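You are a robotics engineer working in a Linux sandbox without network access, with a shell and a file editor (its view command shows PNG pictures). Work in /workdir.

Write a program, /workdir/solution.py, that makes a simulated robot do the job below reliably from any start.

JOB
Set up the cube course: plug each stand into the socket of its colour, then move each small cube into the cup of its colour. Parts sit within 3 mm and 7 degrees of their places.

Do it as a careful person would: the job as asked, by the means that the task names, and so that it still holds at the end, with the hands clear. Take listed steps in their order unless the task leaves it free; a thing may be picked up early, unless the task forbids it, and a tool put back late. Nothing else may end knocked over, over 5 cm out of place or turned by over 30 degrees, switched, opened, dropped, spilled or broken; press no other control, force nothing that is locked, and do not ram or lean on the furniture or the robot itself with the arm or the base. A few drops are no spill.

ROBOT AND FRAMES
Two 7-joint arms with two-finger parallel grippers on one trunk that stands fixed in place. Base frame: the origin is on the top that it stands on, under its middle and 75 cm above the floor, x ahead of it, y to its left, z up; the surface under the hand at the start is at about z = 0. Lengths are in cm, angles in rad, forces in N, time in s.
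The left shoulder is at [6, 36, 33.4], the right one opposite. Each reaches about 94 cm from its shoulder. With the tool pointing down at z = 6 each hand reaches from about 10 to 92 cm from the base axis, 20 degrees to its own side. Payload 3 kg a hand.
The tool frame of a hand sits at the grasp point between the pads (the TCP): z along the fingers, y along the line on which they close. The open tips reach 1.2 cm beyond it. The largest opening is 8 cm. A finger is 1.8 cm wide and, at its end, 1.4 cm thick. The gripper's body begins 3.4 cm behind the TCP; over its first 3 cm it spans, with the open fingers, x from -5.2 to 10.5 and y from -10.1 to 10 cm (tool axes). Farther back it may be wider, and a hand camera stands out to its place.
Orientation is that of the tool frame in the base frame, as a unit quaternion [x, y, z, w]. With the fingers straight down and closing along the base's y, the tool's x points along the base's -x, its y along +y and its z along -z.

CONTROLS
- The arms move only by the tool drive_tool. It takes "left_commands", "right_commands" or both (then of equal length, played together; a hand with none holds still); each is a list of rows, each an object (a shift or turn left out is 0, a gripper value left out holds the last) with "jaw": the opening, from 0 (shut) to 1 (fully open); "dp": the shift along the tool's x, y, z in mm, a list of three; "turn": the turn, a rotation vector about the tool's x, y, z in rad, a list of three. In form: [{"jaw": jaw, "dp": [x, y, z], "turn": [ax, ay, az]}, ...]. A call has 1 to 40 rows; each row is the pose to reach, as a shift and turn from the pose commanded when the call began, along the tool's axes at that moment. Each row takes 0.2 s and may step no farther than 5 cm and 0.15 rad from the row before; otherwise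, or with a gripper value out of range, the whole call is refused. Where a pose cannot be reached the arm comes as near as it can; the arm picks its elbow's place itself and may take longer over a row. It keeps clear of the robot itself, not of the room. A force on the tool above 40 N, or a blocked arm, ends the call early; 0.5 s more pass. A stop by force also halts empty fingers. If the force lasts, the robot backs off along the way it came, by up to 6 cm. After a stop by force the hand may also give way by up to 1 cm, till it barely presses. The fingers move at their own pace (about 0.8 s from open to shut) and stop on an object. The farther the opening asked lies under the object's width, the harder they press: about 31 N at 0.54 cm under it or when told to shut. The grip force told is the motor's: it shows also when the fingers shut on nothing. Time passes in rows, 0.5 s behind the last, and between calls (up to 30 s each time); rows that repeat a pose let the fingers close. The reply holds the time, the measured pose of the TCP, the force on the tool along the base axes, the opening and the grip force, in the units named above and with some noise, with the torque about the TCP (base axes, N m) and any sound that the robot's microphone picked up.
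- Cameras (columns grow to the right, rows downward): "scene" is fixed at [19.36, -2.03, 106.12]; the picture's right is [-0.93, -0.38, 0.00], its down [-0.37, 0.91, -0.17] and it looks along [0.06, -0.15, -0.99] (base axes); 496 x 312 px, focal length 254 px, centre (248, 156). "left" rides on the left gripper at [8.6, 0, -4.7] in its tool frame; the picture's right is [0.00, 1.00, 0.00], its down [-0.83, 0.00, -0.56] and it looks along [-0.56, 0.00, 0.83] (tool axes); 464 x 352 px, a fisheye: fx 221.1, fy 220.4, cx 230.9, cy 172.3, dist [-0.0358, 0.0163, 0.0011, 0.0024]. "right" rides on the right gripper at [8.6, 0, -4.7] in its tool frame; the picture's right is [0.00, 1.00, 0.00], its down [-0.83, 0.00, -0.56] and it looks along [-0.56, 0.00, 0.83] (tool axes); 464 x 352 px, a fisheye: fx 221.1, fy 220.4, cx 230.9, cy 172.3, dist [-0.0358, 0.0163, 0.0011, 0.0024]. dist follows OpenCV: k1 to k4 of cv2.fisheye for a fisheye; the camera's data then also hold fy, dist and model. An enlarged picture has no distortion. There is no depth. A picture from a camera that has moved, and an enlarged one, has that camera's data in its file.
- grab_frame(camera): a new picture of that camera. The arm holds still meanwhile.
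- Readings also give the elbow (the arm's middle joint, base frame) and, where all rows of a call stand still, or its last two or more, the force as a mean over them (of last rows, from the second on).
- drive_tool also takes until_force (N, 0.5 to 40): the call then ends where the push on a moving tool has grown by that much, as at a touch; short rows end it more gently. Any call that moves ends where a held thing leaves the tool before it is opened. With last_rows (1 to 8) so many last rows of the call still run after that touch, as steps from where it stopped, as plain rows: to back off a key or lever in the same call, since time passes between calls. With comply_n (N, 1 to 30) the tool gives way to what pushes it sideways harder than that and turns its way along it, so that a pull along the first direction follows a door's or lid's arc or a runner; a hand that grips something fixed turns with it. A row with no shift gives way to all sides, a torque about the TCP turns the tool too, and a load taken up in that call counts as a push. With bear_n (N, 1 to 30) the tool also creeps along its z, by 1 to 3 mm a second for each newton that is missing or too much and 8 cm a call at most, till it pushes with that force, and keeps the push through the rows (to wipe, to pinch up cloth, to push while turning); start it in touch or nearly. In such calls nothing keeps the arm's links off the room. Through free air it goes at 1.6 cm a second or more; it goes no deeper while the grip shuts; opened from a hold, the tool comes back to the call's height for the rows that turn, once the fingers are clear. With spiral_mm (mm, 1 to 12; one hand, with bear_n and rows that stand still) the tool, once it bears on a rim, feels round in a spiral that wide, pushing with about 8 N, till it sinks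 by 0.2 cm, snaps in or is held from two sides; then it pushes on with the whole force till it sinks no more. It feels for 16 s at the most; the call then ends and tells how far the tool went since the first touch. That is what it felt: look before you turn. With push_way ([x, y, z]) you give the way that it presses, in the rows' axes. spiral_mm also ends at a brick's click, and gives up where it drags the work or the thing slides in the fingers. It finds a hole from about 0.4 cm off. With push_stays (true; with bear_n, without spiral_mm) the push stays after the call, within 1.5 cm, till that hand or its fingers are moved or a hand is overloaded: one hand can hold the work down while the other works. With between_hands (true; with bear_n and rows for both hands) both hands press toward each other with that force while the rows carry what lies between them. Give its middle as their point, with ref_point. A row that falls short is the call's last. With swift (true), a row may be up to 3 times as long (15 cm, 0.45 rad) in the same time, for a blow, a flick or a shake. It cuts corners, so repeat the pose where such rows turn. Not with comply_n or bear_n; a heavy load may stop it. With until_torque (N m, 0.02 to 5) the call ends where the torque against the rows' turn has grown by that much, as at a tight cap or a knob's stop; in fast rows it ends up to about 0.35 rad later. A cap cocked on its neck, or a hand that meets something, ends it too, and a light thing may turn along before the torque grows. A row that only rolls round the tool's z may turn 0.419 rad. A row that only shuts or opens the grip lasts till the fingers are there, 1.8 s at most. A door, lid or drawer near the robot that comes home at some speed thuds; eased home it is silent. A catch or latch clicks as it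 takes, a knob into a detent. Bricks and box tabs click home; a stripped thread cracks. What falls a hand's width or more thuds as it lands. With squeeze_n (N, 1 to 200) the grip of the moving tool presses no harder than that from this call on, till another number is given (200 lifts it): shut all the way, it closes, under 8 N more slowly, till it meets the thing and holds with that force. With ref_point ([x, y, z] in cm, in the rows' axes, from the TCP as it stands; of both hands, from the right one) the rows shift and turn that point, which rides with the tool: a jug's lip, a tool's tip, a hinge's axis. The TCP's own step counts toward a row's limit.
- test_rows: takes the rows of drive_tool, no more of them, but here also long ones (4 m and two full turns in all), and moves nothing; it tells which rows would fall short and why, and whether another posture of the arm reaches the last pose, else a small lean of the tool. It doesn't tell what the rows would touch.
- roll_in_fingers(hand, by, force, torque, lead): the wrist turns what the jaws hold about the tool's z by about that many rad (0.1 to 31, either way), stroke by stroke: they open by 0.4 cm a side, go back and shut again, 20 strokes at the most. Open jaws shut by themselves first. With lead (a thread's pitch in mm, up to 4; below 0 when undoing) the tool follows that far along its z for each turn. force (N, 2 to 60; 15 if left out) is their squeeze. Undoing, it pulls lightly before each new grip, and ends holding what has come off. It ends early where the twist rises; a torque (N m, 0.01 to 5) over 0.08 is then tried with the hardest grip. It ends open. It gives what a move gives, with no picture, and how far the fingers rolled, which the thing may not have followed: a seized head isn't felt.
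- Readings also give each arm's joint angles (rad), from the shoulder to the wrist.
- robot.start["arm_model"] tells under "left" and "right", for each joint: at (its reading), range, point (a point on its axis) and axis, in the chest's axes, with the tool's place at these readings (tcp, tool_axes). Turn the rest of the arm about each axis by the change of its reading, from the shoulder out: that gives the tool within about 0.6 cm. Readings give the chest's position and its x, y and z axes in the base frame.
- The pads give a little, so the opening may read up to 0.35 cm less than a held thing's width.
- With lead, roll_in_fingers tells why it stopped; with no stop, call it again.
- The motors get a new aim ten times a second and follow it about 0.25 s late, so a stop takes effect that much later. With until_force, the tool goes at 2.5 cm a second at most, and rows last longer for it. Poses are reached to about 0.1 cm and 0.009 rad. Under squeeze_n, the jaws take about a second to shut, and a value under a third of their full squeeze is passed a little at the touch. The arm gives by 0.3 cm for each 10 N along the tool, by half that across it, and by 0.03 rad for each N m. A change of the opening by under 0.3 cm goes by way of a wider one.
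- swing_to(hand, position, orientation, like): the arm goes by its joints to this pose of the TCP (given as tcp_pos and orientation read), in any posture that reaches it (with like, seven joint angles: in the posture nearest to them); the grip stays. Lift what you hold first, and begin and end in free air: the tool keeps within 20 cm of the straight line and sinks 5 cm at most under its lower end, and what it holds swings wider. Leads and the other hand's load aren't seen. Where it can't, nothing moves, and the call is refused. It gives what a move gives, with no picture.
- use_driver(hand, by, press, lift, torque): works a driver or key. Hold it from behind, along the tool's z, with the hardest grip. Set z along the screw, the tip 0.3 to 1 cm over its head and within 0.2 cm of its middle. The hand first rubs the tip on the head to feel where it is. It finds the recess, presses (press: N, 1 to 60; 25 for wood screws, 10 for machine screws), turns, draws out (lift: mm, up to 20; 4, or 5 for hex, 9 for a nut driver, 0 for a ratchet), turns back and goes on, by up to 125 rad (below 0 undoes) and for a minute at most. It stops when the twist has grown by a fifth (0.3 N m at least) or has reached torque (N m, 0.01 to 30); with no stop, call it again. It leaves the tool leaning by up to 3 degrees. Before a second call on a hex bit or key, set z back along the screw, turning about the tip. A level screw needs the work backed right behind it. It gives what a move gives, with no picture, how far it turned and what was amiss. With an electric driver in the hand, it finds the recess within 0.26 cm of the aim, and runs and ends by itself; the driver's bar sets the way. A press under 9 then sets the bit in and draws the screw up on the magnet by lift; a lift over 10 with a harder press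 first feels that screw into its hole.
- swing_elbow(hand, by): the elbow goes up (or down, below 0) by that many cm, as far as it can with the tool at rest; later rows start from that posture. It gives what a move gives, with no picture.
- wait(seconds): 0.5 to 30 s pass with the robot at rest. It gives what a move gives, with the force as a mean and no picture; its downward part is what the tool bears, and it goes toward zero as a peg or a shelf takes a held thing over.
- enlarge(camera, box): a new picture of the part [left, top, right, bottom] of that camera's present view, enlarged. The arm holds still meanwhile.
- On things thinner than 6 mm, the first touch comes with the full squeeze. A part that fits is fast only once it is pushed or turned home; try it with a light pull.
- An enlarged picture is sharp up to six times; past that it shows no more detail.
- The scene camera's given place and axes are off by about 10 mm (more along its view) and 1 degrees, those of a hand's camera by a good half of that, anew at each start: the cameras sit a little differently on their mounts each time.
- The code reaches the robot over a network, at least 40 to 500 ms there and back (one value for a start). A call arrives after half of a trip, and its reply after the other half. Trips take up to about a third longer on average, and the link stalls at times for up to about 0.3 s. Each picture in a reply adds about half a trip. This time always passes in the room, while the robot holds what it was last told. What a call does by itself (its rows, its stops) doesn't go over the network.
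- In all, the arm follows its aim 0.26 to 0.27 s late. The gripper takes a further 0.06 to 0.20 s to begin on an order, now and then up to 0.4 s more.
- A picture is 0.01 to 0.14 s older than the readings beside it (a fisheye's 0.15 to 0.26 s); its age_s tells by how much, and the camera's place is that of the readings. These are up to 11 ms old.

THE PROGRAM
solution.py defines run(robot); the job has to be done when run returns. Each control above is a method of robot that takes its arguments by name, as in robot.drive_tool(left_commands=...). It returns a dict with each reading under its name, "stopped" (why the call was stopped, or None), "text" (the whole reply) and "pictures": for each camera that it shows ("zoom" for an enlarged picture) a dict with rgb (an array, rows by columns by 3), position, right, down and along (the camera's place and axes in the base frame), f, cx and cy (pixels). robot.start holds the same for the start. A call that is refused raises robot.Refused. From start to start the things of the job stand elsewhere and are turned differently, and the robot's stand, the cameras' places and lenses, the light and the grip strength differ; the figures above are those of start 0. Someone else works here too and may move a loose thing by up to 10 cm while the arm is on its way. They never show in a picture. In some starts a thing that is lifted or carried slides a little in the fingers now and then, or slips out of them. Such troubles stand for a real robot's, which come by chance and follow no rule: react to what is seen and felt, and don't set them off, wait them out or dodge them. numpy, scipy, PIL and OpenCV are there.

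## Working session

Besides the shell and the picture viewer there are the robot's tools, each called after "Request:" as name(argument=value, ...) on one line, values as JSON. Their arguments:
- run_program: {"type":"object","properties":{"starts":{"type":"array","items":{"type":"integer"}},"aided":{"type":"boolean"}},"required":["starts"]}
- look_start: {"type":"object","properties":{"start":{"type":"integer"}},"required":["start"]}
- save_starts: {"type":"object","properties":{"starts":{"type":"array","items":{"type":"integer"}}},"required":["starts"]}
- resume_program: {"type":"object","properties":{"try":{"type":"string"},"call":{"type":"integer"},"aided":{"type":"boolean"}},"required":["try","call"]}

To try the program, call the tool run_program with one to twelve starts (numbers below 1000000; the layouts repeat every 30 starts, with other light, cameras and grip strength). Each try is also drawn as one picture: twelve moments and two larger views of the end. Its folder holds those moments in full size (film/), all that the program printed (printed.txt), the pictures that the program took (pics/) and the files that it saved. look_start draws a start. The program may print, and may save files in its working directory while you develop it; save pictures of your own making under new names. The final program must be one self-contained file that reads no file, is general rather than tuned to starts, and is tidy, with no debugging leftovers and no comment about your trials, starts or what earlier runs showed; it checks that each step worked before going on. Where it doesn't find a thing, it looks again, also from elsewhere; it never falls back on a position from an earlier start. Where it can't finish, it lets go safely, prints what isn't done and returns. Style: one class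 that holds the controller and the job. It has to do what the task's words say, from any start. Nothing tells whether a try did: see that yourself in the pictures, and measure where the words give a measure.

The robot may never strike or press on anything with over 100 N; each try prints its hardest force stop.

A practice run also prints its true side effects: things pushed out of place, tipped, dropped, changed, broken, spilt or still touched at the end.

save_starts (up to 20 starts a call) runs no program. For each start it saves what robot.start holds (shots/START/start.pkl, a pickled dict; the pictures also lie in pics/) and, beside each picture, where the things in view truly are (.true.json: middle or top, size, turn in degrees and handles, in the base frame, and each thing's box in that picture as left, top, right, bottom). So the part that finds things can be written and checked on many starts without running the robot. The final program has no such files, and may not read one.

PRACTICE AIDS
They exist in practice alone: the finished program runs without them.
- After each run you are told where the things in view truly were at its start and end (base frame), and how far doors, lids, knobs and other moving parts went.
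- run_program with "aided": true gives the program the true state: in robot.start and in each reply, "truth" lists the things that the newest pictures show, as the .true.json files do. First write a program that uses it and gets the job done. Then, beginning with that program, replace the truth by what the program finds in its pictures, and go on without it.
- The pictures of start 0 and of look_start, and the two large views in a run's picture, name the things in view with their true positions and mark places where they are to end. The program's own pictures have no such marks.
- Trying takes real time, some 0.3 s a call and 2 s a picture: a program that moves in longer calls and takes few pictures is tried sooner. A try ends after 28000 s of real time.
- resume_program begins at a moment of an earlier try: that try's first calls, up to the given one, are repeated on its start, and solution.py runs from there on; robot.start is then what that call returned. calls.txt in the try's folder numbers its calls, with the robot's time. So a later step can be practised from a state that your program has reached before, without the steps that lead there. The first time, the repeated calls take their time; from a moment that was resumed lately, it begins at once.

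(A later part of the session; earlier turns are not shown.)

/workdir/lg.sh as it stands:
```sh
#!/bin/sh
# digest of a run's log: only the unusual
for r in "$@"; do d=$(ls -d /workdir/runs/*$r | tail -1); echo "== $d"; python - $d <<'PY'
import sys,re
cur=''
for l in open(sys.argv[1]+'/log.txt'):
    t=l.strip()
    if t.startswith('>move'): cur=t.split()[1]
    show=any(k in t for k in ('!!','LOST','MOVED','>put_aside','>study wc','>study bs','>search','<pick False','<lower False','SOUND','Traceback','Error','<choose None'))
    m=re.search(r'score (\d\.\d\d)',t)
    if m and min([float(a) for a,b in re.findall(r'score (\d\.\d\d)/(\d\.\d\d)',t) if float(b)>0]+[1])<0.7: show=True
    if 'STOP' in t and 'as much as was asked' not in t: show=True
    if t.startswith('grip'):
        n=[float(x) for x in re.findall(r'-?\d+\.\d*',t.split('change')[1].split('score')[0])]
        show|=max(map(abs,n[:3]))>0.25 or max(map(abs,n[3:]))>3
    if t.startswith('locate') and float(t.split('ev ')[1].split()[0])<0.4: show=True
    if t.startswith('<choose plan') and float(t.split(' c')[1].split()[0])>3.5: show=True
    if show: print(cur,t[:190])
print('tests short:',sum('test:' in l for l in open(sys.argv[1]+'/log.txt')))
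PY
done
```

Request:
run_program(starts=[121,122,126,128,129,131,133,138,140,142,143,147])

```text
start 121: the program ran to its end; ended at 567 s after 329 calls; force stops 0; side effects: none; picture: runs/023_start121/film.png
truly, at the start (base frame, cm): small cube middle [48.9, -42.8, 2.0], turned 135.0 degrees; cube stand middle [41.7, -22.4, 3.0], turned 152.0 degrees; small cube middle [40.1, -53.9, 2.0], turned 119.0 degrees; cube stand middle [33.1, -12.3, 4.2], turned 7.0 degrees; small blue cube middle [25.3, 3.2, 2.2], turned -125.0 degrees; cube stand middle [40.3, -32.2, 3.6], turned -178.0 degrees; small cube middle [52.0, -22.9, 2.0], turned -51.0 degrees; cube stand middle [40.5, -38.6, 4.2], turned 2.0 degrees; small cube middle [47.6, -57.3, 2.0], turned 103.0 degrees; cube tray middle [27.0, -50.0, 1.0], turned -86.0 degrees; four-way jumper socket middle [55.7, -5.5, 0.3], turned -10.0 degrees; white jumper wire middle [47.1, -7.1, 0.3]; black jumper wire middle [47.3, -7.0, 0.3]; spare ribbon cable middle [46.5, -6.2, 0.3]; stand holder middle [40.2, -29.0, 0.7], turned -88.0 degrees; link wire middle [70.2, -19.9, 1.7]
truly, at the end (base frame, cm): small cube middle [19.7, -35.1, 3.4], turned 90.0 degrees; cube stand middle [19.6, -19.9, 3.6], turned 90.0 degrees; small cube middle [19.5, -20.0, 7.0], turned -180.0 degrees; cube stand middle [24.0, -27.5, 5.4], turned -90.0 degrees; small blue cube middle [24.1, -27.5, 10.6], turned -90.0 degrees; cube stand middle [28.5, -19.9, 4.2], turned -90.0 degrees; small cube middle [28.5, -19.9, 8.2], turned 0.0 degrees; cube stand middle [28.5, -35.0, 4.8], turned -90.0 degrees; small cube middle [28.5, -35.0, 9.4], turned 90.0 degrees; spare ribbon cable middle [46.5, -6.2, 0.3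]; white jumper wire middle [47.1, -7.1, 0.3]; black jumper wire middle [47.3, -7.0, 0.3]; four-way jumper plug middle [39.5, -12.0, 0.1], turned -121.0 degrees; jumper pin middle [41.6, -12.4, 0.1], turned -101.0 degrees; jumper pin middle [42.3, -13.9, 0.1], turned -86.0 degrees; four-way jumper socket middle [55.7, -5.5, 0.3], turned -10.0 degrees
truly, parts that move: parts scale tare button slides from 0 (shut) to 2 (open) mm: -0 at the start, -0 to -0 on the way, -0 at the end; coarse current knob turns from 0 (shut) to 270 (open) degrees: 27 at the start, 27 to 27 on the way, 27 at the end; coarse voltage knob turns from 0 (shut) to 270 (open) degrees: 40.5 at the start, 40.5 to 40.5 on the way, 40.5 at the end; fine current knob turns from 0 (shut) to 270 (open) degrees: 185 at the start, 185 to 185 on the way, 185 at the end; test key slides from 0 (shut) to 2 (open) mm: -0 at the start, -0 to -0 on the way, -0 at the end
Setback: the yellow stand is not between the fingers.
t 567 real 1033 cpu 54 views 56 attempts [3, 2, 1, 1, 2, 1, 1, 1, 1]

start 122: the program ran to its end; ended at 389 s after 266 calls; force stops 0; side effects: none; picture: runs/023_start122/film.png
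truly, at the start (base frame, cm): small cube middle [48.9, -40.8, 2.0], turned -15.0 degrees; cube stand middle [44.4, -7.1, 1.8], turned -25.0 degrees; small cube middle [53.3, -33.4, 2.0], turned 33.0 degrees; cube stand middle [43.5, -21.3, 4.8], turned -90.0 degrees; small blue cube middle [27.5, -5.0, 2.2], turned 142.0 degrees; cube stand middle [43.5, -27.7, 3.6], turned -180.0 degrees; small cube middle [53.1, -8.8, 2.0], turned 162.0 degrees; cube stand middle [43.5, -34.1, 4.2], turned 0.0 degrees; small cube middle [51.4, -49.0, 2.0], turned 132.0 degrees; white jumper wire middle [52.1, -2.1, 0.3]; black jumper wire middle [52.3, -2.0, 0.3]; spare ribbon cable middle [51.5, -1.2, 0.3]; four-way jumper socket middle [60.7, -0.5, 0.3], turned -10.0 degrees; stand holder middle [43.5, -24.5, 0.7], turned -90.0 degrees; link wire middle [75.2, -14.9, 1.7]; marker pen middle [63.0, -31.0, 0.9], turned -65.0 degrees
truly, at the end (base frame, cm): small cube middle [24.6, -30.1, 3.4], turned -90.0 degrees; cube stand middle [24.6, -14.9, 3.6], turned -90.0 degrees; small cube middle [24.6, -14.9, 7.0], turned 0.0 degrees; cube stand middle [29.0, -22.5, 5.4], turned -90.0 degrees; small blue cube middle [29.0, -22.5, 10.6], turned 180.0 degrees; cube stand middle [33.4, -14.9, 4.2], turned -90.0 degrees; small cube middle [33.4, -14.9, 8.2], turned 180.0 degrees; cube stand middle [33.4, -30.1, 4.8], turned -90.0 degrees; small cube middle [33.4, -30.0, 9.4], turned 90.0 degrees; four-way jumper plug middle [44.5, -7.0, 0.1], turned -121.0 degrees; jumper pin middle [46.6, -7.4, 0.1], turned -101.0 degrees; jumper pin middle [47.3, -8.8, 0.1], turned -86.0 degrees; spare ribbon cable middle [51.5, -1.2, 0.3]; white jumper wire middle [52.1, -2.1, 0.3]; black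 jumper wire middle [52.3, -2.0, 0.3]; near silicone mat middle [27.6, 6.5, 0.2], turned -85.0 degrees
truly, parts that move: parts scale tare button slides from 0 (shut) to 2 (open) mm: -0 at the start, -0 to -0 on the way, -0 at the end; coarse current knob turns from 0 (shut) to 270 (open) degrees: 27 at the start, 27 to 27 on the way, 27 at the end; coarse voltage knob turns from 0 (shut) to 270 (open) degrees: 40.5 at the start, 40.5 to 40.5 on the way, 40.5 at the end; fine current knob turns from 0 (shut) to 270 (open) degrees: 185 at the start, 185 to 185 on the way, 185 at the end; fine voltage knob turns from 0 (shut) to 270 (open) degrees: 94.5 at the start, 94.5 to 94.5 on the way, 94.5 at the end
t 389 real 749 cpu 42 views 47 attempts [1, 1, 1, 1, 2, 1, 1, 1, 1]

start 126: the program ran to its end; ended at 507 s after 287 calls; force stops 0; side effects: none; picture: runs/023_start126/film.png
truly, at the start (base frame, cm): small cube middle [53.4, -55.8, 2.0], turned -59.0 degrees; cube stand middle [34.8, -13.6, 1.7], turned 91.0 degrees; small cube middle [45.3, -50.6, 2.0], turned 80.0 degrees; cube stand middle [39.7, -21.7, 4.8], turned -89.0 degrees; small blue cube middle [23.5, -0.1, 2.2], turned -138.0 degrees; cube stand middle [39.8, -28.1, 3.6], turned -179.0 degrees; small cube middle [51.2, -12.1, 2.0], turned -167.0 degrees; cube stand middle [39.9, -34.5, 4.2], turned 1.0 degrees; small cube middle [50.4, -43.1, 2.0], turned -28.0 degrees; cube tray middle [27.0, -45.0, 1.0], turned -86.0 degrees; four-way jumper socket middle [55.7, -0.5, 0.3], turned -10.0 degrees; white jumper wire middle [47.1, -2.1, 0.3]; black jumper wire middle [47.3, -2.0, 0.3]; spare ribbon cable middle [46.5, -1.2, 0.3]; link wire middle [70.2, -14.9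, 1.7]; parts scale middle [27.5, -66.5, 0.9], turned -90.0 degrees
truly, at the end (base frame, cm): small cube middle [19.7, -30.1, 3.4], turned -90.0 degrees; cube stand middle [19.6, -14.9, 3.6], turned 90.0 degrees; small cube middle [19.7, -14.9, 7.0], turned -180.0 degrees; cube stand middle [24.0, -22.5, 5.4], turned -90.0 degrees; small blue cube middle [23.9, -22.5, 10.6], turned -90.0 degrees; cube stand middle [28.4, -14.9, 4.2], turned -90.0 degrees; small cube middle [28.4, -14.9, 8.2], turned 180.0 degrees; cube stand middle [28.5, -30.1, 4.8], turned -90.0 degrees; small cube middle [28.5, -30.2, 9.4], turned -90.0 degrees; jumper pin middle [41.6, -7.4, 0.1], turned -101.0 degrees; four-way jumper plug middle [39.5, -7.0, 0.1], turned -121.0 degrees; jumper pin middle [42.3, -8.9, 0.1], turned -86.0 degrees; white jumper wire middle [47.1, -2.1, 0.3]; spare ribbon cable middle [46.5, -1.2, 0.3]; black jumper wire middle [47.3, -2.0, 0.3]; four-way jumper socket middle [55.7, -0.5, 0.3], turned -10.0 degrees
truly, parts that move: parts scale tare button slides from 0 (shut) to 2 (open) mm: -0 at the start, -0 to -0 on the way, -0 at the end; coarse current knob turns from 0 (shut) to 270 (open) degrees: 27 at the start, 27 to 27 on the way, 27 at the end; coarse voltage knob turns from 0 (shut) to 270 (open) degrees: 40.5 at the start, 40.5 to 40.5 on the way, 40.5 at the end; fine current knob turns from 0 (shut) to 270 (open) degrees: 185 at the start, 185 to 185 on the way, 185 at the end; test key slides from 0 (shut) to 2 (open) mm: -0 at the start, -0 to -0 on the way, -0 at the end; tester contact slides from 0 (shut) to 3 (open) mm: -0 at the start, -0 to -0 on the way, -0 at the end
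t 507 real 903 cpu 49 views 51 attempts [1, 1, 1, 1, 2, 1, 1, 1, 1]

start 128: the program ran to its end; ended at 393 s after 221 calls; force stops 0; side effects: none; picture: runs/023_start128/film.png
truly, at the start (base frame, cm): small cube middle [51.8, -18.1, 2.0], turned 137.0 degrees; cube stand middle [36.2, -13.5, 3.0], turned 0.0 degrees; small cube middle [51.0, -44.1, 2.0], turned -63.0 degrees; cube stand middle [36.2, -19.9, 4.8], turned -90.0 degrees; small blue cube middle [33.9, -2.6, 2.3], turned -173.0 degrees; cube stand middle [36.2, -26.3, 3.6], turned 180.0 degrees; small cube middle [50.3, -52.6, 2.0], turned -2.0 degrees; cube stand middle [36.1, -32.7, 4.2], turned 0.0 degrees; small cube middle [43.7, -36.5, 2.0], turned 7.0 degrees; four-way jumper socket middle [55.7, -0.5, 0.3], turned -10.0 degrees; white jumper wire middle [47.1, -2.1, 0.3]; black jumper wire middle [47.3, -2.0, 0.3]; spare ribbon cable middle [46.5, -1.2, 0.3]; far silicone mat middle [52.8, 12.4, 0.2], turned -91.0 degrees; jumper pin middle [42.3, -8.9, 0.1], turned -86.0 degrees; four-way jumper plug middle [39.5, -7.0, 0.1], turned -121.0 degrees
truly, at the end (base frame, cm): small cube middle [19.6, -30.1, 3.4], turned 89.0 degrees; cube stand middle [19.6, -14.9, 3.6], turned 90.0 degrees; small cube middle [19.5, -14.9, 7.0], turned 0.0 degrees; cube stand middle [24.0, -22.5, 5.4], turned -90.0 degrees; small blue cube middle [24.0, -22.5, 10.6], turned 180.0 degrees; cube stand middle [28.4, -14.9, 4.2], turned -90.0 degrees; small cube middle [28.4, -14.8, 8.2], turned 90.0 degrees; cube stand middle [28.4, -30.1, 4.8], turned -90.0 degrees; small cube middle [28.4, -30.1, 9.4], turned 0.0 degrees; jumper pin middle [41.6, -7.4, 0.1], turned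 -101.0 degrees; four-way jumper plug middle [39.5, -7.0, 0.1], turned -121.0 degrees; jumper pin middle [42.3, -8.9, 0.1], turned -86.0 degrees; white jumper wire middle [47.1, -2.1, 0.3]; spare ribbon cable middle [46.5, -1.2, 0.3]; black jumper wire middle [47.3, -2.0, 0.3]; four-way jumper socket middle [55.7, -0.5, 0.3], turned -10.0 degrees
truly, parts that move: parts scale tare button slides from 0 (shut) to 2 (open) mm: -0 at the start, -0 to -0 on the way, -0 at the end; coarse current knob turns from 0 (shut) to 270 (open) degrees: 27 at the start, 27 to 27 on the way, 27 at the end; coarse voltage knob turns from 0 (shut) to 270 (open) degrees: 40.5 at the start, 40.5 to 40.5 on the way, 40.5 at the end; fine current knob turns from 0 (shut) to 270 (open) degrees: 185 at the start, 185 to 185 on the way, 185 at the end; test key slides from 0 (shut) to 2 (open) mm: -0 at the start, -0 to -0 on the way, -0 at the end
t 392 real 706 cpu 42 views 44 attempts [1, 1, 1, 1, 1, 1, 1, 1, 1]

start 129: the program ran to its end; ended at 446 s after 274 calls; force stops 0; side effects: none; picture: runs/023_start129/film.png
truly, at the start (base frame, cm): small cube middle [48.3, -43.6, 2.0], turned 5.0 degrees; cube stand middle [37.5, -10.6, 2.4], turned 159.0 degrees; small cube middle [49.2, -31.3, 2.0], turned -46.0 degrees; cube stand middle [38.5, -21.3, 4.8], turned -90.0 degrees; small blue cube middle [25.9, 15.0, 2.2], turned 82.0 degrees; cube stand middle [38.5, -27.7, 3.6], turned -180.0 degrees; small cube middle [41.5, -43.8, 2.0], turned -2.0 degrees; cube stand middle [38.5, -34.1, 4.2], turned 0.0 degrees; small cube middle [46.2, -50.4, 2.0], turned 39.0 degrees; cube tray middle [27.0, -45.0, 1.0], turned -86.0 degrees; four-way jumper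 socket middle [55.7, -0.5, 0.3], turned -10.0 degrees; parts scale middle [27.5, -66.5, 0.9], turned -90.0 degrees; black jumper wire middle [47.3, -2.0, 0.3]; white jumper wire middle [47.1, -2.1, 0.3]; spare ribbon cable middle [46.5, -1.2, 0.3]; far silicone mat middle [52.8, 12.4, 0.2], turned -91.0 degrees
truly, at the end (base frame, cm): small cube middle [19.6, -30.1, 3.4], turned 0.0 degrees; cube stand middle [19.6, -14.9, 3.6], turned 90.0 degrees; small cube middle [19.7, -14.9, 7.0], turned -89.0 degrees; cube stand middle [24.0, -22.5, 5.4], turned -90.0 degrees; small blue cube middle [23.9, -22.5, 10.6], turned 90.0 degrees; cube stand middle [28.4, -14.9, 4.2], turned -90.0 degrees; small cube middle [28.5, -15.0, 8.2], turned 90.0 degrees; cube stand middle [28.4, -30.1, 4.8], turned -90.0 degrees; small cube middle [28.5, -30.1, 9.4], turned 0.0 degrees; jumper pin middle [41.6, -7.4, 0.1], turned -101.0 degrees; four-way jumper plug middle [39.5, -7.0, 0.1], turned -121.0 degrees; jumper pin middle [42.3, -8.9, 0.1], turned -86.0 degrees; white jumper wire middle [47.1, -2.1, 0.3]; spare ribbon cable middle [46.5, -1.2, 0.3]; black jumper wire middle [47.3, -2.0, 0.3]; four-way jumper socket middle [55.7, -0.5, 0.3], turned -10.0 degrees
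truly, parts that move: parts scale tare button slides from 0 (shut) to 2 (open) mm: -0 at the start, -0 to -0 on the way, -0 at the end; coarse current knob turns from 0 (shut) to 270 (open) degrees: 27 at the start, 27 to 27 on the way, 27 at the end; fine current knob turns from 0 (shut) to 270 (open) degrees: 185 at the start, 185 to 185 on the way, 185 at the end
t 446 real 806 cpu 45 views 51 attempts [1, 1, 1, 1, 2, 1, 1, 1, 1]

start 131: the program ran to its end; ended at 381 s after 245 calls; force stops 0; side effects: none; picture: runs/023_start131/film.png
truly, at the start (base frame, cm): small cube middle [52.8, -47.0, 2.0], turned 1.0 degrees; cube stand middle [35.6, -2.3, 2.0], turned 80.0 degrees; small cube middle [48.1, -18.2, 2.0], turned -160.0 degrees; cube stand middle [37.9, -17.0, 4.8], turned -88.0 degrees; small blue cube middle [33.6, 4.3, 2.2], turned -172.0 degrees; cube stand middle [38.0, -23.4, 3.6], turned -178.0 degrees; small cube middle [41.4, -44.8, 2.0], turned -61.0 degrees; cube stand middle [38.2, -29.8, 4.2], turned 2.0 degrees; small cube middle [48.7, -33.5, 2.0], turned -163.0 degrees; four-way jumper socket middle [55.7, 4.5, 0.3], turned -10.0 degrees; link wire middle [70.2, -9.9, 1.7]; white jumper wire middle [47.1, 2.9, 0.3]; black jumper wire middle [47.3, 3.0, 0.3]; spare ribbon cable middle [46.5, 3.8, 0.3]; jumper pin middle [42.3, -3.9, 0.1], turned -86.0 degrees; cube tray middle [27.0, -40.0, 1.0], turned -86.0 degrees
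truly, at the end (base frame, cm): small cube middle [19.7, -25.2, 3.4], turned 90.0 degrees; cube stand middle [19.7, -10.0, 3.6], turned -90.0 degrees; small cube middle [19.7, -9.9, 7.0], turned 180.0 degrees; cube stand middle [24.0, -17.6, 5.4], turned -90.0 degrees; small blue cube middle [24.0, -17.6, 10.6], turned 180.0 degrees; cube stand middle [28.5, -9.9, 4.2], turned -90.0 degrees; small cube middle [28.5, -9.9, 8.2], turned 0.0 degrees; cube stand middle [28.5, -25.2, 4.8], turned -90.0 degrees; small cube middle [28.5, -25.2, 9.4], turned 180.0 degrees; jumper pin middle [42.3, -3.9, 0.1], turned -86.0 degrees; jumper pin middle [41.6, -2.4, 0.1], turned -101.0 degrees; four-way jumper plug middle [39.5, -2.0, 0.1], turned -121.0 degrees; white jumper wire middle [47.1, 2.9, 0.3]; black jumper wire middle [47.3, 3.0, 0.3]; spare ribbon cable middle [46.5, 3.8, 0.3]; stand holder middle [38.0, -20.2, 0.7], turned -88.0 degrees
truly, parts that move: parts scale tare button slides from 0 (shut) to 2 (open) mm: -0 at the start, -0 to -0 on the way, -0 at the end; coarse current knob turns from 0 (shut) to 270 (open) degrees: 27 at the start, 27 to 27 on the way, 27 at the end; coarse voltage knob turns from 0 (shut) to 270 (open) degrees: 40.5 at the start, 40.5 to 40.5 on the way, 40.5 at the end; fine current knob turns from 0 (shut) to 270 (open) degrees: 185 at the start, 185 to 185 on the way, 185 at the end; fine voltage knob turns from 0 (shut) to 270 (open) degrees: 94.5 at the start, 94.5 to 94.5 on the way, 94.5 at the end; test key slides from 0 (shut) to 2 (open) mm: -0 at the start, -0 to -0 on the way, -0 at the end
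t 381 real 734 cpu 40 views 47 attempts [1, 1, 1, 1, 2, 1, 1, 1, 1]

start 133: the program ran to its end; ended at 387 s after 269 calls; force stops 0; side effects: none; picture: runs/023_start133/film.png
truly, at the start (base frame, cm): small cube middle [47.0, -44.9, 2.0], turned -108.0 degrees; cube stand middle [41.4, -3.9, 1.8], turned -177.0 degrees; small cube middle [50.2, -28.4, 2.0], turned 26.0 degrees; cube stand middle [38.2, -17.0, 4.8], turned -89.0 degrees; small blue cube middle [24.9, -0.2, 2.2], turned -173.0 degrees; cube stand middle [38.3, -23.4, 3.6], turned -179.0 degrees; small cube middle [38.7, -36.9, 2.0], turned 175.0 degrees; cube stand middle [38.4, -29.8, 4.2], turned 1.0 degrees; small cube middle [48.5, -13.0, 2.0], turned -25.0 degrees; four-way jumper socket middle [55.8, 4.5, 0.3], turned -12.0 degrees; white jumper wire middle [47.1, 2.9, 0.3]; black jumper wire middle [47.3, 3.0, 0.3]; link wire middle [70.2, -9.9, 1.7]; spare ribbon cable middle [46.6, 4.2, 0.3]; far silicone mat middle [52.8, 17.4, 0.2], turned -91.0 degrees; mini breadboard middle [78.1, 4.5, 0.7], turned -99.0 degrees
truly, at the end (base frame, cm): small cube middle [19.5, -25.1, 3.4], turned -90.0 degrees; cube stand middle [19.6, -9.9, 3.6], turned -90.0 degrees; small cube middle [19.6, -9.8, 7.0], turned 0.0 degrees; cube stand middle [24.0, -17.5, 5.4], turned -90.0 degrees; small blue cube middle [24.0, -17.4, 10.6], turned 180.0 degrees; cube stand middle [28.4, -9.9, 4.2], turned -90.0 degrees; small cube middle [28.5, -9.9, 8.2], turned 180.0 degrees; cube stand middle [28.4, -25.1, 4.8], turned -90.0 degrees; small cube middle [28.4, -25.2, 9.4], turned 0.0 degrees; jumper pin middle [42.4, -3.9, 0.1], turned -86.0 degrees; jumper pin middle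 [41.6, -2.4, 0.1], turned -101.0 degrees; four-way jumper plug middle [39.3, -1.3, 0.1], turned -123.0 degrees; white jumper wire middle [47.1, 2.9, 0.3]; black jumper wire middle [47.3, 3.0, 0.3]; spare ribbon cable middle [46.6, 4.2, 0.3]; stand holder middle [38.3, -20.2, 0.7], turned -89.0 degrees
truly, parts that move: parts scale tare button slides from 0 (shut) to 2 (open) mm: -0 at the start, -0 to -0 on the way, -0 at the end; coarse current knob turns from 0 (shut) to 270 (open) degrees: 27 at the start, 27 to 27 on the way, 27 at the end; fine current knob turns from 0 (shut) to 270 (open) degrees: 185 at the start, 185 to 185 on the way, 185 at the end; fine voltage knob turns from 0 (shut) to 270 (open) degrees: 94.5 at the start, 94.5 to 94.5 on the way, 94.5 at the end; test key slides from 0 (shut) to 2 (open) mm: -0 at the start, -0 to -0 on the way, -0 at the end
t 387 real 792 cpu 50 views 47 attempts [1, 1, 1, 1, 2, 1, 1, 1, 1]

start 138: the program ran to its end; ended at 420 s after 272 calls; force stops 0; side effects: none; picture: runs/023_start138/film.png
truly, at the start (base frame, cm): small cube middle [51.7, -47.9, 2.0], turned -56.0 degrees; cube stand middle [36.5, -11.7, 2.4], turned 142.0 degrees; small cube middle [40.6, -44.0, 2.0], turned 21.0 degrees; cube stand middle [41.9, -22.0, 4.8], turned -97.0 degrees; small blue cube middle [34.2, 2.1, 2.2], turned 20.0 degrees; cube stand middle [41.1, -28.3, 3.6], turned 173.0 degrees; small cube middle [63.8, -53.5, 2.0], turned -90.0 degrees; cube stand middle [40.2, -34.7, 4.2], turned -7.0 degrees; small cube middle [45.7, -54.8, 2.0], turned -93.0 degrees; cube tray middle [27.0, -45.0, 1.0], turned -86.0 degrees; four-way jumper socket middle [55.7, -0.5, 0.3], turned -10.0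 degrees; link wire middle [70.2, -14.9, 1.7]; black jumper wire middle [47.3, -2.0, 0.3]; white jumper wire middle [47.1, -2.1, 0.3]; spare ribbon cable middle [46.5, -1.2, 0.3]; parts scale middle [27.5, -66.5, 0.9], turned -90.0 degrees
truly, at the end (base frame, cm): small cube middle [19.7, -30.1, 3.4], turned -90.0 degrees; cube stand middle [19.8, -15.0, 3.6], turned 90.0 degrees; small cube middle [19.8, -15.1, 7.0], turned 90.0 degrees; cube stand middle [24.1, -22.6, 5.4], turned -90.0 degrees; small blue cube middle [24.1, -22.6, 10.6], turned 0.0 degrees; cube stand middle [28.6, -15.0, 4.2], turned -90.0 degrees; small cube middle [28.6, -15.0, 8.2], turned 0.0 degrees; cube stand middle [28.5, -30.3, 4.8], turned -90.0 degrees; small cube middle [28.6, -30.3, 9.4], turned -91.0 degrees; jumper pin middle [41.6, -7.4, 0.1], turned -101.0 degrees; four-way jumper plug middle [39.5, -7.0, 0.1], turned -121.0 degrees; jumper pin middle [42.3, -8.9, 0.1], turned -86.0 degrees; white jumper wire middle [47.1, -2.1, 0.3]; spare ribbon cable middle [46.5, -1.2, 0.3]; black jumper wire middle [47.3, -2.0, 0.3]; four-way jumper socket middle [55.7, -0.5, 0.3], turned -10.0 degrees
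truly, parts that move: parts scale tare button slides from 0 (shut) to 2 (open) mm: -0 at the start, -0 to -0 on the way, -0 at the end; coarse current knob turns from 0 (shut) to 270 (open) degrees: 27 at the start, 27 to 27 on the way, 27 at the end; fine current knob turns from 0 (shut) to 270 (open) degrees: 185 at the start, 185 to 185 on the way, 185 at the end; test key slides from 0 (shut) to 2 (open) mm: -0 at the start, -0 to -0 on the way, -0 at the end; tester contact slides from 0 (shut) to 3 (open) mm: -0 at the start, -0 to -0 on the way, -0 at the end
t 420 real 797 cpu 47 views 51 attempts [1, 1, 1, 1, 2, 2, 1, 2, 1]

start 140: the program ran to its end; ended at 437 s after 258 calls; force stops 0; side effects: none; picture: runs/023_start140/film.png
truly, at the start (base frame, cm): small cube middle [47.4, -17.7, 2.0], turned -168.0 degrees; cube stand middle [46.0, -4.5, 1.7], turned -86.0 degrees; small cube middle [53.0, -10.6, 2.0], turned -107.0 degrees; cube stand middle [38.5, -16.3, 4.8], turned -90.0 degrees; small blue cube middle [28.5, 3.0, 2.2], turned 27.0 degrees; cube stand middle [38.5, -22.7, 3.6], turned -180.0 degrees; small cube middle [55.0, -47.3, 2.0], turned 102.0 degrees; cube stand middle [38.5, -29.1, 4.2], turned 0.0 degrees; small cube middle [42.1, -38.3, 2.0], turned 18.0 degrees; link wire middle [70.2, -9.9, 1.7]; jumper socket middle [55.6, 2.7, 0.4], turned -34.0 degrees; jumper socket middle [56.2, 3.5, 0.3], turned -20.0 degrees; four-way jumper socket middle [55.7, 4.5, 0.3], turned -10.0 degrees; double breadboard middle [73.2, -18.4, 1.5], turned -75.0 degrees; mini breadboard middle [78.1, 4.5, 0.7], turned -99.0 degrees; black jumper wire middle [47.3, 3.0, 0.3]
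truly, at the end (base frame, cm): small cube middle [19.6, -25.2, 3.4], turned -180.0 degrees; cube stand middle [19.6, -9.9, 3.6], turned 90.0 degrees; small cube middle [19.6, -9.9, 7.0], turned -90.0 degrees; cube stand middle [24.0, -17.5, 5.4], turned -90.0 degrees; small blue cube middle [24.0, -17.5, 10.6], turned 0.0 degrees; cube stand middle [28.5, -9.9, 4.2], turned -90.0 degrees; small cube middle [28.5, -9.9, 8.2], turned -180.0 degrees; cube stand middle [28.4, -25.1, 4.8], turned -90.0 degrees; small cube middle [28.4, -25.0, 9.4], turned 0.0 degrees; jumper pin middle [42.3, -3.9, 0.1], turned -86.0 degrees; jumper pin middle [41.6, -2.4, 0.1], turned -101.0 degrees; four-way jumper plug middle [39.5, -2.0, 0.1], turned -121.0 degrees; white jumper wire middle [47.1, 2.9, 0.3]; black jumper wire middle [47.3, 3.0, 0.3]; spare ribbon cable middle [46.5, 3.8, 0.3]; stand holder middle [38.5, -19.5, 0.7], turned -90.0 degrees
truly, parts that move: parts scale tare button slides from 0 (shut) to 2 (open) mm: -0 at the start, -0 to -0 on the way, -0 at the end; coarse current knob turns from 0 (shut) to 270 (open) degrees: 27 at the start, 27 to 27 on the way, 27 at the end; fine current knob turns from 0 (shut) to 270 (open) degrees: 185 at the start, 185 to 185 on the way, 185 at the end; test key slides from 0 (shut) to 2 (open) mm: -0 at the start, -0 to -0 on the way, -0 at the end
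Setback: the red stand can't be put down as it is held.
t 437 real 817 cpu 41 views 48 attempts [1, 1, 1, 2, 1, 1, 1, 1, 1]

start 142: the program ran to its end; ended at 451 s after 243 calls; force stops 0; side effects: none; picture: runs/023_start142/film.png
truly, at the start (base frame, cm): small cube middle [50.6, -52.5, 2.0], turned -104.0 degrees; cube stand middle [31.9, -2.1, 2.4], turned 116.0 degrees; small cube middle [49.2, -33.1, 2.0], turned 27.0 degrees; cube stand middle [39.8, -16.6, 4.8], turned -96.0 degrees; small blue cube middle [25.3, 9.2, 2.3], turned -169.0 degrees; cube stand middle [39.2, -23.0, 3.6], turned 174.0 degrees; small cube middle [50.9, -44.4, 2.0], turned -80.0 degrees; cube stand middle [38.5, -29.3, 4.2], turned -6.0 degrees; small cube middle [53.6, -6.8, 2.0], turned 74.0 degrees; link wire middle [70.2, -9.9, 1.7]; four-way jumper socket middle [55.7, 4.5, 0.3], turned -10.0 degrees; white jumper wire middle [47.1, 2.9, 0.3]; black jumper wire middle [47.3, 3.0, 0.3]; double breadboard middle [73.2, -18.4, 1.5], turned -75.0 degrees; spare ribbon cable middle [46.5, 3.8, 0.3]; pliers middle [49.7, -62.7, 0.8], turned -30.0 degrees
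truly, at the end (base frame, cm): small cube middle [19.7, -25.1, 3.4], turned 0.0 degrees; cube stand middle [19.6, -9.9, 3.6], turned 90.0 degrees; small cube middle [19.6, -9.8, 7.0], turned 0.0 degrees; cube stand middle [24.0, -17.5, 5.4], turned -90.0 degrees; small blue cube middle [24.1, -17.5, 10.6], turned -180.0 degrees; cube stand middle [28.4, -9.9, 4.2], turned -90.0 degrees; small cube middle [28.4, -10.0, 8.2], turned 0.0 degrees; cube stand middle [28.4, -25.1, 4.8], turned -90.0 degrees; small cube middle [28.4, -25.1, 9.4], turned 90.0 degrees; jumper pin middle [42.3, -3.9, 0.1], turned -86.0 degrees; jumper pin middle [41.6, -2.4, 0.1], turned -101.0 degrees; four-way jumper plug middle [39.5, -2.0, 0.1], turned -121.0 degrees; white jumper wire middle [47.1, 2.9, 0.3]; black jumper wire middle [47.3, 3.0, 0.3]; spare ribbon cable middle [46.5, 3.8, 0.3]; stand holder middle [39.5, -19.8, 0.7], turned -96.0 degrees
truly, parts that move: parts scale tare button slides from 0 (shut) to 2 (open) mm: -0 at the start, -0 to -0 on the way, -0 at the end; test key slides from 0 (shut) to 2 (open) mm: -0 at the start, -0 to -0 on the way, -0 at the end
t 451 real 793 cpu 42 views 48 attempts [1, 1, 1, 1, 2, 1, 1, 1, 1]

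start 143: the program ran to its end; ended at 636 s after 390 calls; force stops 0; side effects: none; picture: runs/023_start143/film.png
truly, at the start (base frame, cm): small cube middle [38.1, -40.9, 2.0], turned 70.0 degrees; cube stand middle [40.6, -14.9, 3.0], turned -1.0 degrees; small cube middle [48.4, -17.2, 2.0], turned 7.0 degrees; cube stand middle [40.4, -21.3, 4.8], turned -91.0 degrees; small blue cube middle [26.6, -0.2, 2.2], turned 80.0 degrees; cube stand middle [40.2, -27.7, 3.6], turned 179.0 degrees; small cube middle [49.2, -46.4, 2.0], turned 143.0 degrees; cube stand middle [40.1, -34.1, 4.2], turned -1.0 degrees; small cube middle [63.4, -51.6, 2.0], turned 82.0 degrees; four-way jumper socket middle [55.7, -0.5, 0.3], turned -10.0 degrees; white jumper wire middle [47.1, -2.1, 0.3]; black jumper wire middle [47.3, -2.0, 0.3]; spare ribbon cable middle [46.5, -1.2, 0.3]; link wire middle [70.2, -14.9, 1.7]; four-way jumper plug middle [39.5, -7.0, 0.1], turned -121.0 degrees; penlight cell middle [60.1, -45.0, 0.7], turned -85.0 degrees
truly, at the end (base frame, cm): small cube middle [19.6, -30.2, 3.4], turned 0.0 degrees; cube stand middle [19.6, -14.9, 3.6], turned 90.0 degrees; small cube middle [19.7, -14.8, 7.0], turned 0.0 degrees; cube stand middle [24.0, -22.5, 5.4], turned 0.0 degrees; small blue cube middle [24.0, -22.4, 10.6], turned 90.0 degrees; cube stand middle [28.4, -14.9, 4.2], turned -90.0 degrees; small cube middle [28.5, -14.9, 8.2], turned 180.0 degrees; cube stand middle [28.4, -30.2, 4.8], turned 90.0 degrees; small cube middle [28.5, -30.2, 9.4], turned 90.0 degrees; jumper pin middle [41.6, -7.4, 0.1], turned -101.0 degrees; four-way jumper plug middle [39.5, -7.0, 0.1], turned -121.0 degrees; jumper pin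 middle [42.3, -8.9, 0.1], turned -86.0 degrees; white jumper wire middle [47.1, -2.1, 0.3]; spare ribbon cable middle [46.5, -1.2, 0.3]; black jumper wire middle [47.3, -2.0, 0.3]; four-way jumper socket middle [55.7, -0.5, 0.3], turned -10.0 degrees
truly, parts that move: parts scale tare button slides from 0 (shut) to 2 (open) mm: -0 at the start, -0 to -0 on the way, -0 at the end; coarse current knob turns from 0 (shut) to 270 (open) degrees: 27 at the start, 27 to 27 on the way, 27 at the end; coarse voltage knob turns from 0 (shut) to 270 (open) degrees: 40.5 at the start, 40.5 to 40.5 on the way, 40.5 at the end; fine current knob turns from 0 (shut) to 270 (open) degrees: 185 at the start, 185 to 185 on the way, 185 at the end; test key slides from 0 (shut) to 2 (open) mm: -0 at the start, -0 to -0 on the way, -0 at the end; tester contact slides from 0 (shut) to 3 (open) mm: -0 at the start, -0 to -0 on the way, -0 at the end
Setback: the yellow stand is not between the fingers.
Setback: the blue stand is not between the fingers.
Setback: the blue stand can't be put down as it is held.
t 635 real 1130 cpu 71 views 71 attempts [4, 4, 1, 1, 2, 1, 1, 1, 1]

start 147: the program ran to its end; ended at 368 s after 229 calls; force stops 0; side effects: none; picture: runs/023_start147/film.png
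truly, at the start (base frame, cm): small cube middle [50.9, -25.7, 2.0], turned -177.0 degrees; cube stand middle [43.5, -9.9, 3.0], turned 0.0 degrees; small cube middle [48.3, -38.0, 2.0], turned 44.0 degrees; cube stand middle [43.5, -16.3, 4.8], turned -90.0 degrees; small blue cube middle [22.7, 4.3, 2.2], turned 72.0 degrees; cube stand middle [43.5, -22.7, 3.6], turned -180.0 degrees; small cube middle [49.7, -47.3, 2.0], turned -177.0 degrees; cube stand middle [43.5, -29.1, 4.2], turned 0.0 degrees; small cube middle [53.5, -10.4, 2.0], turned -122.0 degrees; white jumper wire middle [52.1, 2.9, 0.3]; black jumper wire middle [52.3, 3.0, 0.3]; spare ribbon cable middle [51.5, 3.8, 0.3]; cube tray middle [32.0, -40.0, 1.0], turned -86.0 degrees; four-way jumper plug middle [44.5, -2.0, 0.1], turned -121.0 degrees; four-way jumper socket middle [60.7, 4.5, 0.3], turned -10.0 degrees; stand holder middle [43.5, -19.5, 0.7], turned -90.0 degrees
truly, at the end (base frame, cm): small cube middle [24.6, -25.2, 3.4], turned 90.0 degrees; cube stand middle [24.6, -9.9, 3.6], turned 90.0 degrees; small cube middle [24.7, -9.9, 7.0], turned 90.0 degrees; cube stand middle [29.0, -17.5, 5.4], turned -90.0 degrees; small blue cube middle [28.9, -17.6, 10.6], turned 90.0 degrees; cube stand middle [33.4, -9.9, 4.2], turned -90.0 degrees; small cube middle [33.4, -9.8, 8.2], turned -90.0 degrees; cube stand middle [33.4, -25.1, 4.8], turned -90.0 degrees; small cube middle [33.5, -25.1, 9.4], turned -90.0 degrees; four-way jumper plug middle [44.5, -2.0, 0.1], turned -121.0 degrees; jumper pin middle [46.6, -2.4, 0.1], turned -101.0 degrees; jumper pin middle [47.3, -3.9, 0.1], turned -86.0 degrees; white jumper wire middle [52.1, 2.9, 0.3]; spare ribbon cable middle [51.5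, 3.8, 0.3]; black jumper wire middle [52.3, 3.0, 0.3]; stand holder middle [43.5, -19.5, 0.7], turned -90.0 degrees
truly, parts that move: parts scale tare button slides from 0 (shut) to 2 (open) mm: -0 at the start, -0 to -0 on the way, -0 at the end; coarse current knob turns from 0 (shut) to 270 (open) degrees: 27 at the start, 27 to 27 on the way, 27 at the end; coarse voltage knob turns from 0 (shut) to 270 (open) degrees: 40.5 at the start, 40.5 to 40.5 on the way, 40.5 at the end; fine current knob turns from 0 (shut) to 270 (open) degrees: 185 at the start, 185 to 185 on the way, 185 at the end; fine voltage knob turns from 0 (shut) to 270 (open) degrees: 94.5 at the start, 94.5 to 94.5 on the way, 94.5 at the end; test key slides from 0 (shut) to 2 (open) mm: -0 at the start, -0 to -0 on the way, -0 at the end
t 368 real 660 cpu 36 views 44 attempts [1, 1, 1, 1, 1, 1, 1, 1, 1]
```

```bash
cd /workdir; ./lg.sh 023_start121 023_start122 023_start126 023_start128 023_start129 023_start131 023_start133 023_start138 023_start140 023_start142 023_start143 023_start147 | cut -c1-175 | grep -v "^wc >put_aside wc\|^wc <choose None"
```

```text
== /workdir/runs/023_start121
 locate ys [5, 6, 10, 11] ev 0.24 [ 40.57 -38.59   7.54] y-178.2 t0.3 3.1s
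 >search ys
bs track bs LOST [ 32.46 -12.94   8.26] y3.4 t0.1 moved [-0.64 -0.67 -0.  ] 4.1 score 0.10/1.00
bs locate bs [13] ev 0.29 [ 32.89 -13.87   7.98] y-4.3 t26.3 0.9s
bs <pick False
bs track bs LOST [ 33.16 -13.61   7.98] y-4.6 t26.3 moved [ 0.27  0.26 -0.  ] 0.3 score 0.00/1.00
bs locate bs [14] ev 0.39 [ 36.13 -14.13   2.58] y-4.3 t78.9 1.2s
bs <pick False
bs <choose plan(right c12.2 drop0.00 grip[ 0.96 -0.    0.61] pick [ 35.42 -14.08   3.46] y175.7 t18.9 place [ 23.97 -26.43   9.07] y90.0 t60.0)
ys <choose plan(left c3.8 drop0.00 grip[-0.12  0.   -0.34] pick [ 40.52 -38.42   7.39] y-87.5 t9.2 place [ 28.43 -35.04   8.04] y180.0 t10.0)
ys #106 drive t170  [ 40.47 -38.49  13.46] y-88.1 t10.1 F [0.3, 0.0, -0.3] w 0.0 j3 0.12 STOP stopped in row 4 (left hand): the held thing left the tool; the commanded pose is
ys !! RuntimeError('the yellow stand is not between the fingers')
ys !! RuntimeError('the yellow stand is not between the fingers')
ys >search ys
ys locate ys [20] ev 0.36 [ 39.77 -44.12   2.54] y-37.4 t79.6 0.9s
ys <choose plan(right c12.2 drop0.00 grip[ 0.61  0.   -0.  ] pick [ 39.32 -43.78   2.74] y142.4 t19.6 place [ 28.67 -35.04   7.87] y-0.0 t60.0)
ys <lower False
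gs grip [ 0.02 -0.04  0.14] change [-0.03 -0.04  0.4 ] [-0.05 -0.04 -0.04] score 0.96/0.79 [ 0.26  0.17  0.15 -0.58] | base [ 0.01 -0.02 -0.  ] 0.11 score 0.88/0.54
wc <choose plan(left c10.2 drop0.80 grip[-2.   -0.    0.35] pick [50.67  6.32  4.54] y-89.7 t0.4 place [ 21.57 -35.03   6.55] y180.0 t0.0)
rc <choose plan(right c9.9 drop0.00 grip[ 0.45  0.   -0.43] pick [ 40.3  -53.86   3.03] y29.0 t30.0 place [ 19.58 -19.66   8.4 ] y90.0 t30.0)
rc track yc LOST [ 47.55 -57.28   4.04] y12.6 t0.1 moved [-0.09 -0.09 -0.01] 0.2 score 0.00/0.58
rc locate yc [40] ev 0.00 None 0.2s
rc locate yc [40, 42] ev 0.00 None 0.1s
rc >search yc
rc locate yc [40, 42, 43] ev 0.10 [ 47.61 -57.27   3.94] y12.8 t0.1 0.5s
yc <choose plan(right c7.4 drop0.00 grip[ 0.45  0.   -0.43] pick [ 47.76 -57.22   3.46] y12.7 t30.0 place [ 28.55 -35.04  10.8 ] y-0.0 t30.0)
tests short: 14
== /workdir/runs/023_start122
rs <choose plan(left c8.3 drop0.00 grip[0.99 0.   0.26] pick [45.   -6.02  3.49] y-115.6 t20.4 place [ 23.68 -14.89   5.58] y179.9 t40.0)
ys grip [-0.12  0.02  0.  ] change [0.03 0.02 0.33] [ 0.26 -0.48 -0.01] score 0.95/0.85 [ 0.96 -0.96] | base [-0.02 -0.02 -0.  ] 0.06 score 0.82/0.57
wc grip [ 0.03 -0.03 -0.17] change [ 0.01 -0.03  0.27] [ 0.04  0.24 -0.12] score 0.99/0.81  | base [0. 0. 0.] 0.00 score 0.00/0.00
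rc <choose plan(left c3.9 drop0.00 grip[-0.31  0.   -0.5 ] pick [ 53.19 -33.39   3.32] y-56.8 t19.7 place [ 24.61 -14.78   8.45] y-90.1 t20.0)
yc <choose plan(right c4.5 drop0.00 grip[ 0.85  0.   -0.41] pick [ 51.98 -48.56   3.14] y41.9 t10.2 place [ 34.14 -30.11  10.86] y-0.1 t10.0)
tests short: 10
== /workdir/runs/023_start126
rs <choose plan(right c8.0 drop0.00 grip[ 0.49  0.   -0.14] pick [ 33.23 -13.64   2.88] y0.1 t17.9 place [ 19.82 -14.9    5.58] y0.1 t45.0)
bs <lower False
ys <lower False
wc <choose plan(left c8.0 drop0.80 grip[-1.35 -0.    0.35] pick [ 49.05 -21.41   4.35] y-89.9 t0.3 place [ 20.95 -30.1    6.58] y-179.9 t0.0)
wc <lower False
wc <lower False
rc <choose plan(right c6.1 drop0.00 grip[ 0.97  0.   -0.26] pick [ 46.15 -50.74   3.33] y-10.2 t19.8 place [ 19.57 -14.08   8.46] y90.1 t20.0)
yc <choose plan(right c6.0 drop0.00 grip[ 0.45  0.   -0.43] pick [ 50.53 -42.89   3.42] y62.0 t29.9 place [ 28.58 -30.08  10.83] y0.1 t30.0)
tests short: 1
== /workdir/runs/023_start128
wc <choose plan(left c6.6 drop0.80 grip[-1.35 -0.    0.35] pick [ 52.63 -17.1    4.27] y-132.5 t0.2 place [ 20.92 -30.07   6.52] y180.0 t0.0)
rc <choose plan(right c6.0 drop0.00 grip[ 0.97  0.   -0.26] pick [ 51.76 -43.68   3.29] y27.1 t19.9 place [ 19.58 -14.05   8.4 ] y90.0 t20.0)
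tests short: 2
== /workdir/runs/023_start129
 locate bc [5, 6, 10, 11] ev 0.17 [25.9  14.93  4.44] y82.3 t0.1 1.0s
 >search bc
wc <choose plan(left c8.0 drop0.80 grip[-1.35 -0.    0.35] pick [ 50.54 -15.65   4.34] y-89.9 t0.6 place [ 20.97 -30.1    6.6 ] y-180.0 t0.0)
wc <lower False
wc <lower False
yc <choose plan(right c6.0 drop0.00 grip[ 0.45  0.   -0.43] pick [ 46.36 -50.31   3.28] y38.8 t30.4 place [ 28.6  -30.1   10.85] y0.0 t30.0)
tests short: 1
== /workdir/runs/023_start131
rs <choose plan(left c12.3 drop0.00 grip[ 0.97 -0.    0.52] pick [35.92 -0.73  3.34] y-100.2 t18.2 place [19.63 -8.91  5.5 ] y89.9 t55.0)
wc <choose plan(left c4.4 drop0.00 grip[-0.69 -0.    0.47] pick [62.79 -4.28  4.27] y-90.6 t9.8 place [ 19.59 -24.34   5.74] y-90.1 t10.0)
tests short: 2
== /workdir/runs/023_start133
rs <choose plan(left c8.9 drop0.00 grip[ 0.49  0.   -0.14] pick [41.28 -2.31  2.78] y-86.9 t15.7 place [19.87 -9.89  5.59] y-0.2 t45.0)
wc <choose plan(left c4.3 drop0.00 grip[-0.69 -0.    0.47] pick [53.78 -4.31  4.29] y-89.9 t9.6 place [ 19.58 -24.33   5.79] y-90.2 t10.0)
tests short: 11
== /workdir/runs/023_start138
wc <choose plan(left c8.0 drop0.80 grip[-1.35 -0.    0.35] pick [52.94 -8.89  4.38] y-90.6 t0.3 place [ 20.93 -30.06   6.57] y179.8 t0.0)
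rc <choose plan(right c6.0 drop0.00 grip[ 0.97  0.   -0.26] pick [ 41.31 -43.74   3.29] y20.9 t20.4 place [ 19.64 -14.04   8.45] y89.8 t20.0)
rc <pick False
yc <choose plan(right c6.1 drop0.00 grip[ 0.45  0.   -0.43] pick [ 45.87 -54.97   3.2 ] y-3.4 t30.5 place [ 28.56 -30.09  10.83] y-0.2 t30.0)
tests short: 3
== /workdir/runs/023_start140
rs <choose plan(left c9.2 drop0.00 grip[-0.96  0.    0.09] pick [47.45 -4.5   3.19] y2.7 t33.7 place [20.49 -9.88  5.58] y179.9 t30.0)
rs !! RuntimeError("the red stand can't be put down as it is held")
rs !! RuntimeError("the red stand can't be put down as it is held")
rs !! RuntimeError("the red stand can't be put down as it is held")
rs grip [-0.94  0.01  0.12] change [ 0.01  0.01 -0.03] [ 0.02  0.66 -0.1 ] score 0.97/0.91 [ 1.41 -1.41] | base [0. 0. 0.] 0.00 score 0.00/0.03
yc <choose plan(left c4.1 drop0.00 grip[-0.85  0.   -0.41] pick [ 41.87 -37.61   3.29] y-71.4 t9.9 place [ 28.39 -24.33  10.82] y-90.1 t10.0)
tests short: 12
== /workdir/runs/023_start142
 locate bc [5, 6, 10, 11] ev 0.38 [25.2   9.3   4.05] y11.3 t0.3 0.7s
wc <choose plan(left c4.3 drop0.00 grip[-0.69 -0.    0.47] pick [ 48.7  -23.26   4.3 ] y-89.8 t9.5 place [ 19.57 -24.33   5.72] y-90.1 t10.0)
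tests short: 0
== /workdir/runs/023_start143
ys grip [0.02 0.04 0.24] change [-0.02  0.04  0.59] [ 0.15 -1.05 -0.05] score 0.95/0.82 [ 0.57 -0.57] | base [-0.   -0.04 -0.01] 0.07 score 0.77/0.66
ys #77 drive t128  [ 28.43 -30.09  14.7 ] y180.0 t0.6 F [-0.9, 0.2, 0.3] w 0.01 j3 0.46 STOP stopped in row 2 (left hand): the held thing left the tool; the commanded pose is 
ys !! RuntimeError('the yellow stand is not between the fingers')
ys !! RuntimeError('the yellow stand is not between the fingers')
ys !! RuntimeError('the yellow stand is not between the fingers')
ys >search ys
ys locate ys [18] ev 0.37 [ 35.26 -22.46   2.5 ] y-179.6 t83.1 0.9s
ys >put_aside ys
ys >put_aside ys
ys >put_aside bs
ys >put_aside ys
ys <choose plan(left c10.4 drop0.00 grip[ 0.96 -0.    0.61] pick [ 35.27 -23.1    3.43] y-89.7 t23.1 place [35.25  4.    6.63] y-90.1 t60.0)
bs #183 drive t300  [54.71 -9.3  14.01] y-90.1 t0.3 F [-0.2, -1.2, -0.6] w 0.0 j3 0.07 STOP stopped in row 4 (left hand): the held thing left the tool; the commanded pose is n
bs !! RuntimeError('the blue stand is not between the fingers')
bs !! RuntimeError('the blue stand is not between the fingers')
bs >search bs
bs locate bs [38] ev 0.38 [64.82 -7.66  2.72] y-4.3 t80.7 0.6s
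bs <choose plan(right c11.8 drop0.00 grip[-0.54  0.   -0.1 ] pick [64.31 -7.61  2.91] y-5.0 t30.7 place [ 24.27 -22.51   9.2 ] y179.9 t50.0)
bs !! RuntimeError("the blue stand can't be put down as it is held")
bs !! RuntimeError("the blue stand can't be put down as it is held")
bs !! RuntimeError("the blue stand can't be put down as it is held")
bs <choose plan(right c9.7 drop0.00 grip[-0.54  0.   -0.1 ] pick [59.76 -5.13  2.8 ] y89.6 t29.8 place [ 24.27 -22.51   9.2 ] y179.9 t50.0)
wc grip [-0.    0.   -0.24] change [-0.05  0.    0.33] [ 0.11  0.43 -0.16] score 0.99/0.82  | base [0. 0. 0.] 0.00 score 0.00/0.00
wc <choose plan(left c8.0 drop0.80 grip[-1.35 -0.    0.35] pick [54.53 -8.15  4.37] y-90.3 t0.5 place [ 20.94 -30.11   6.62] y179.9 t0.0)
yc <choose plan(right c6.1 drop0.00 grip[ 0.45  0.   -0.43] pick [ 63.5  -51.63   3.24] y-6.8 t30.2 place [ 28.56 -30.12  10.87] y-0.1 t30.0)
tests short: 2
== /workdir/runs/023_start147
tests short: 0
```

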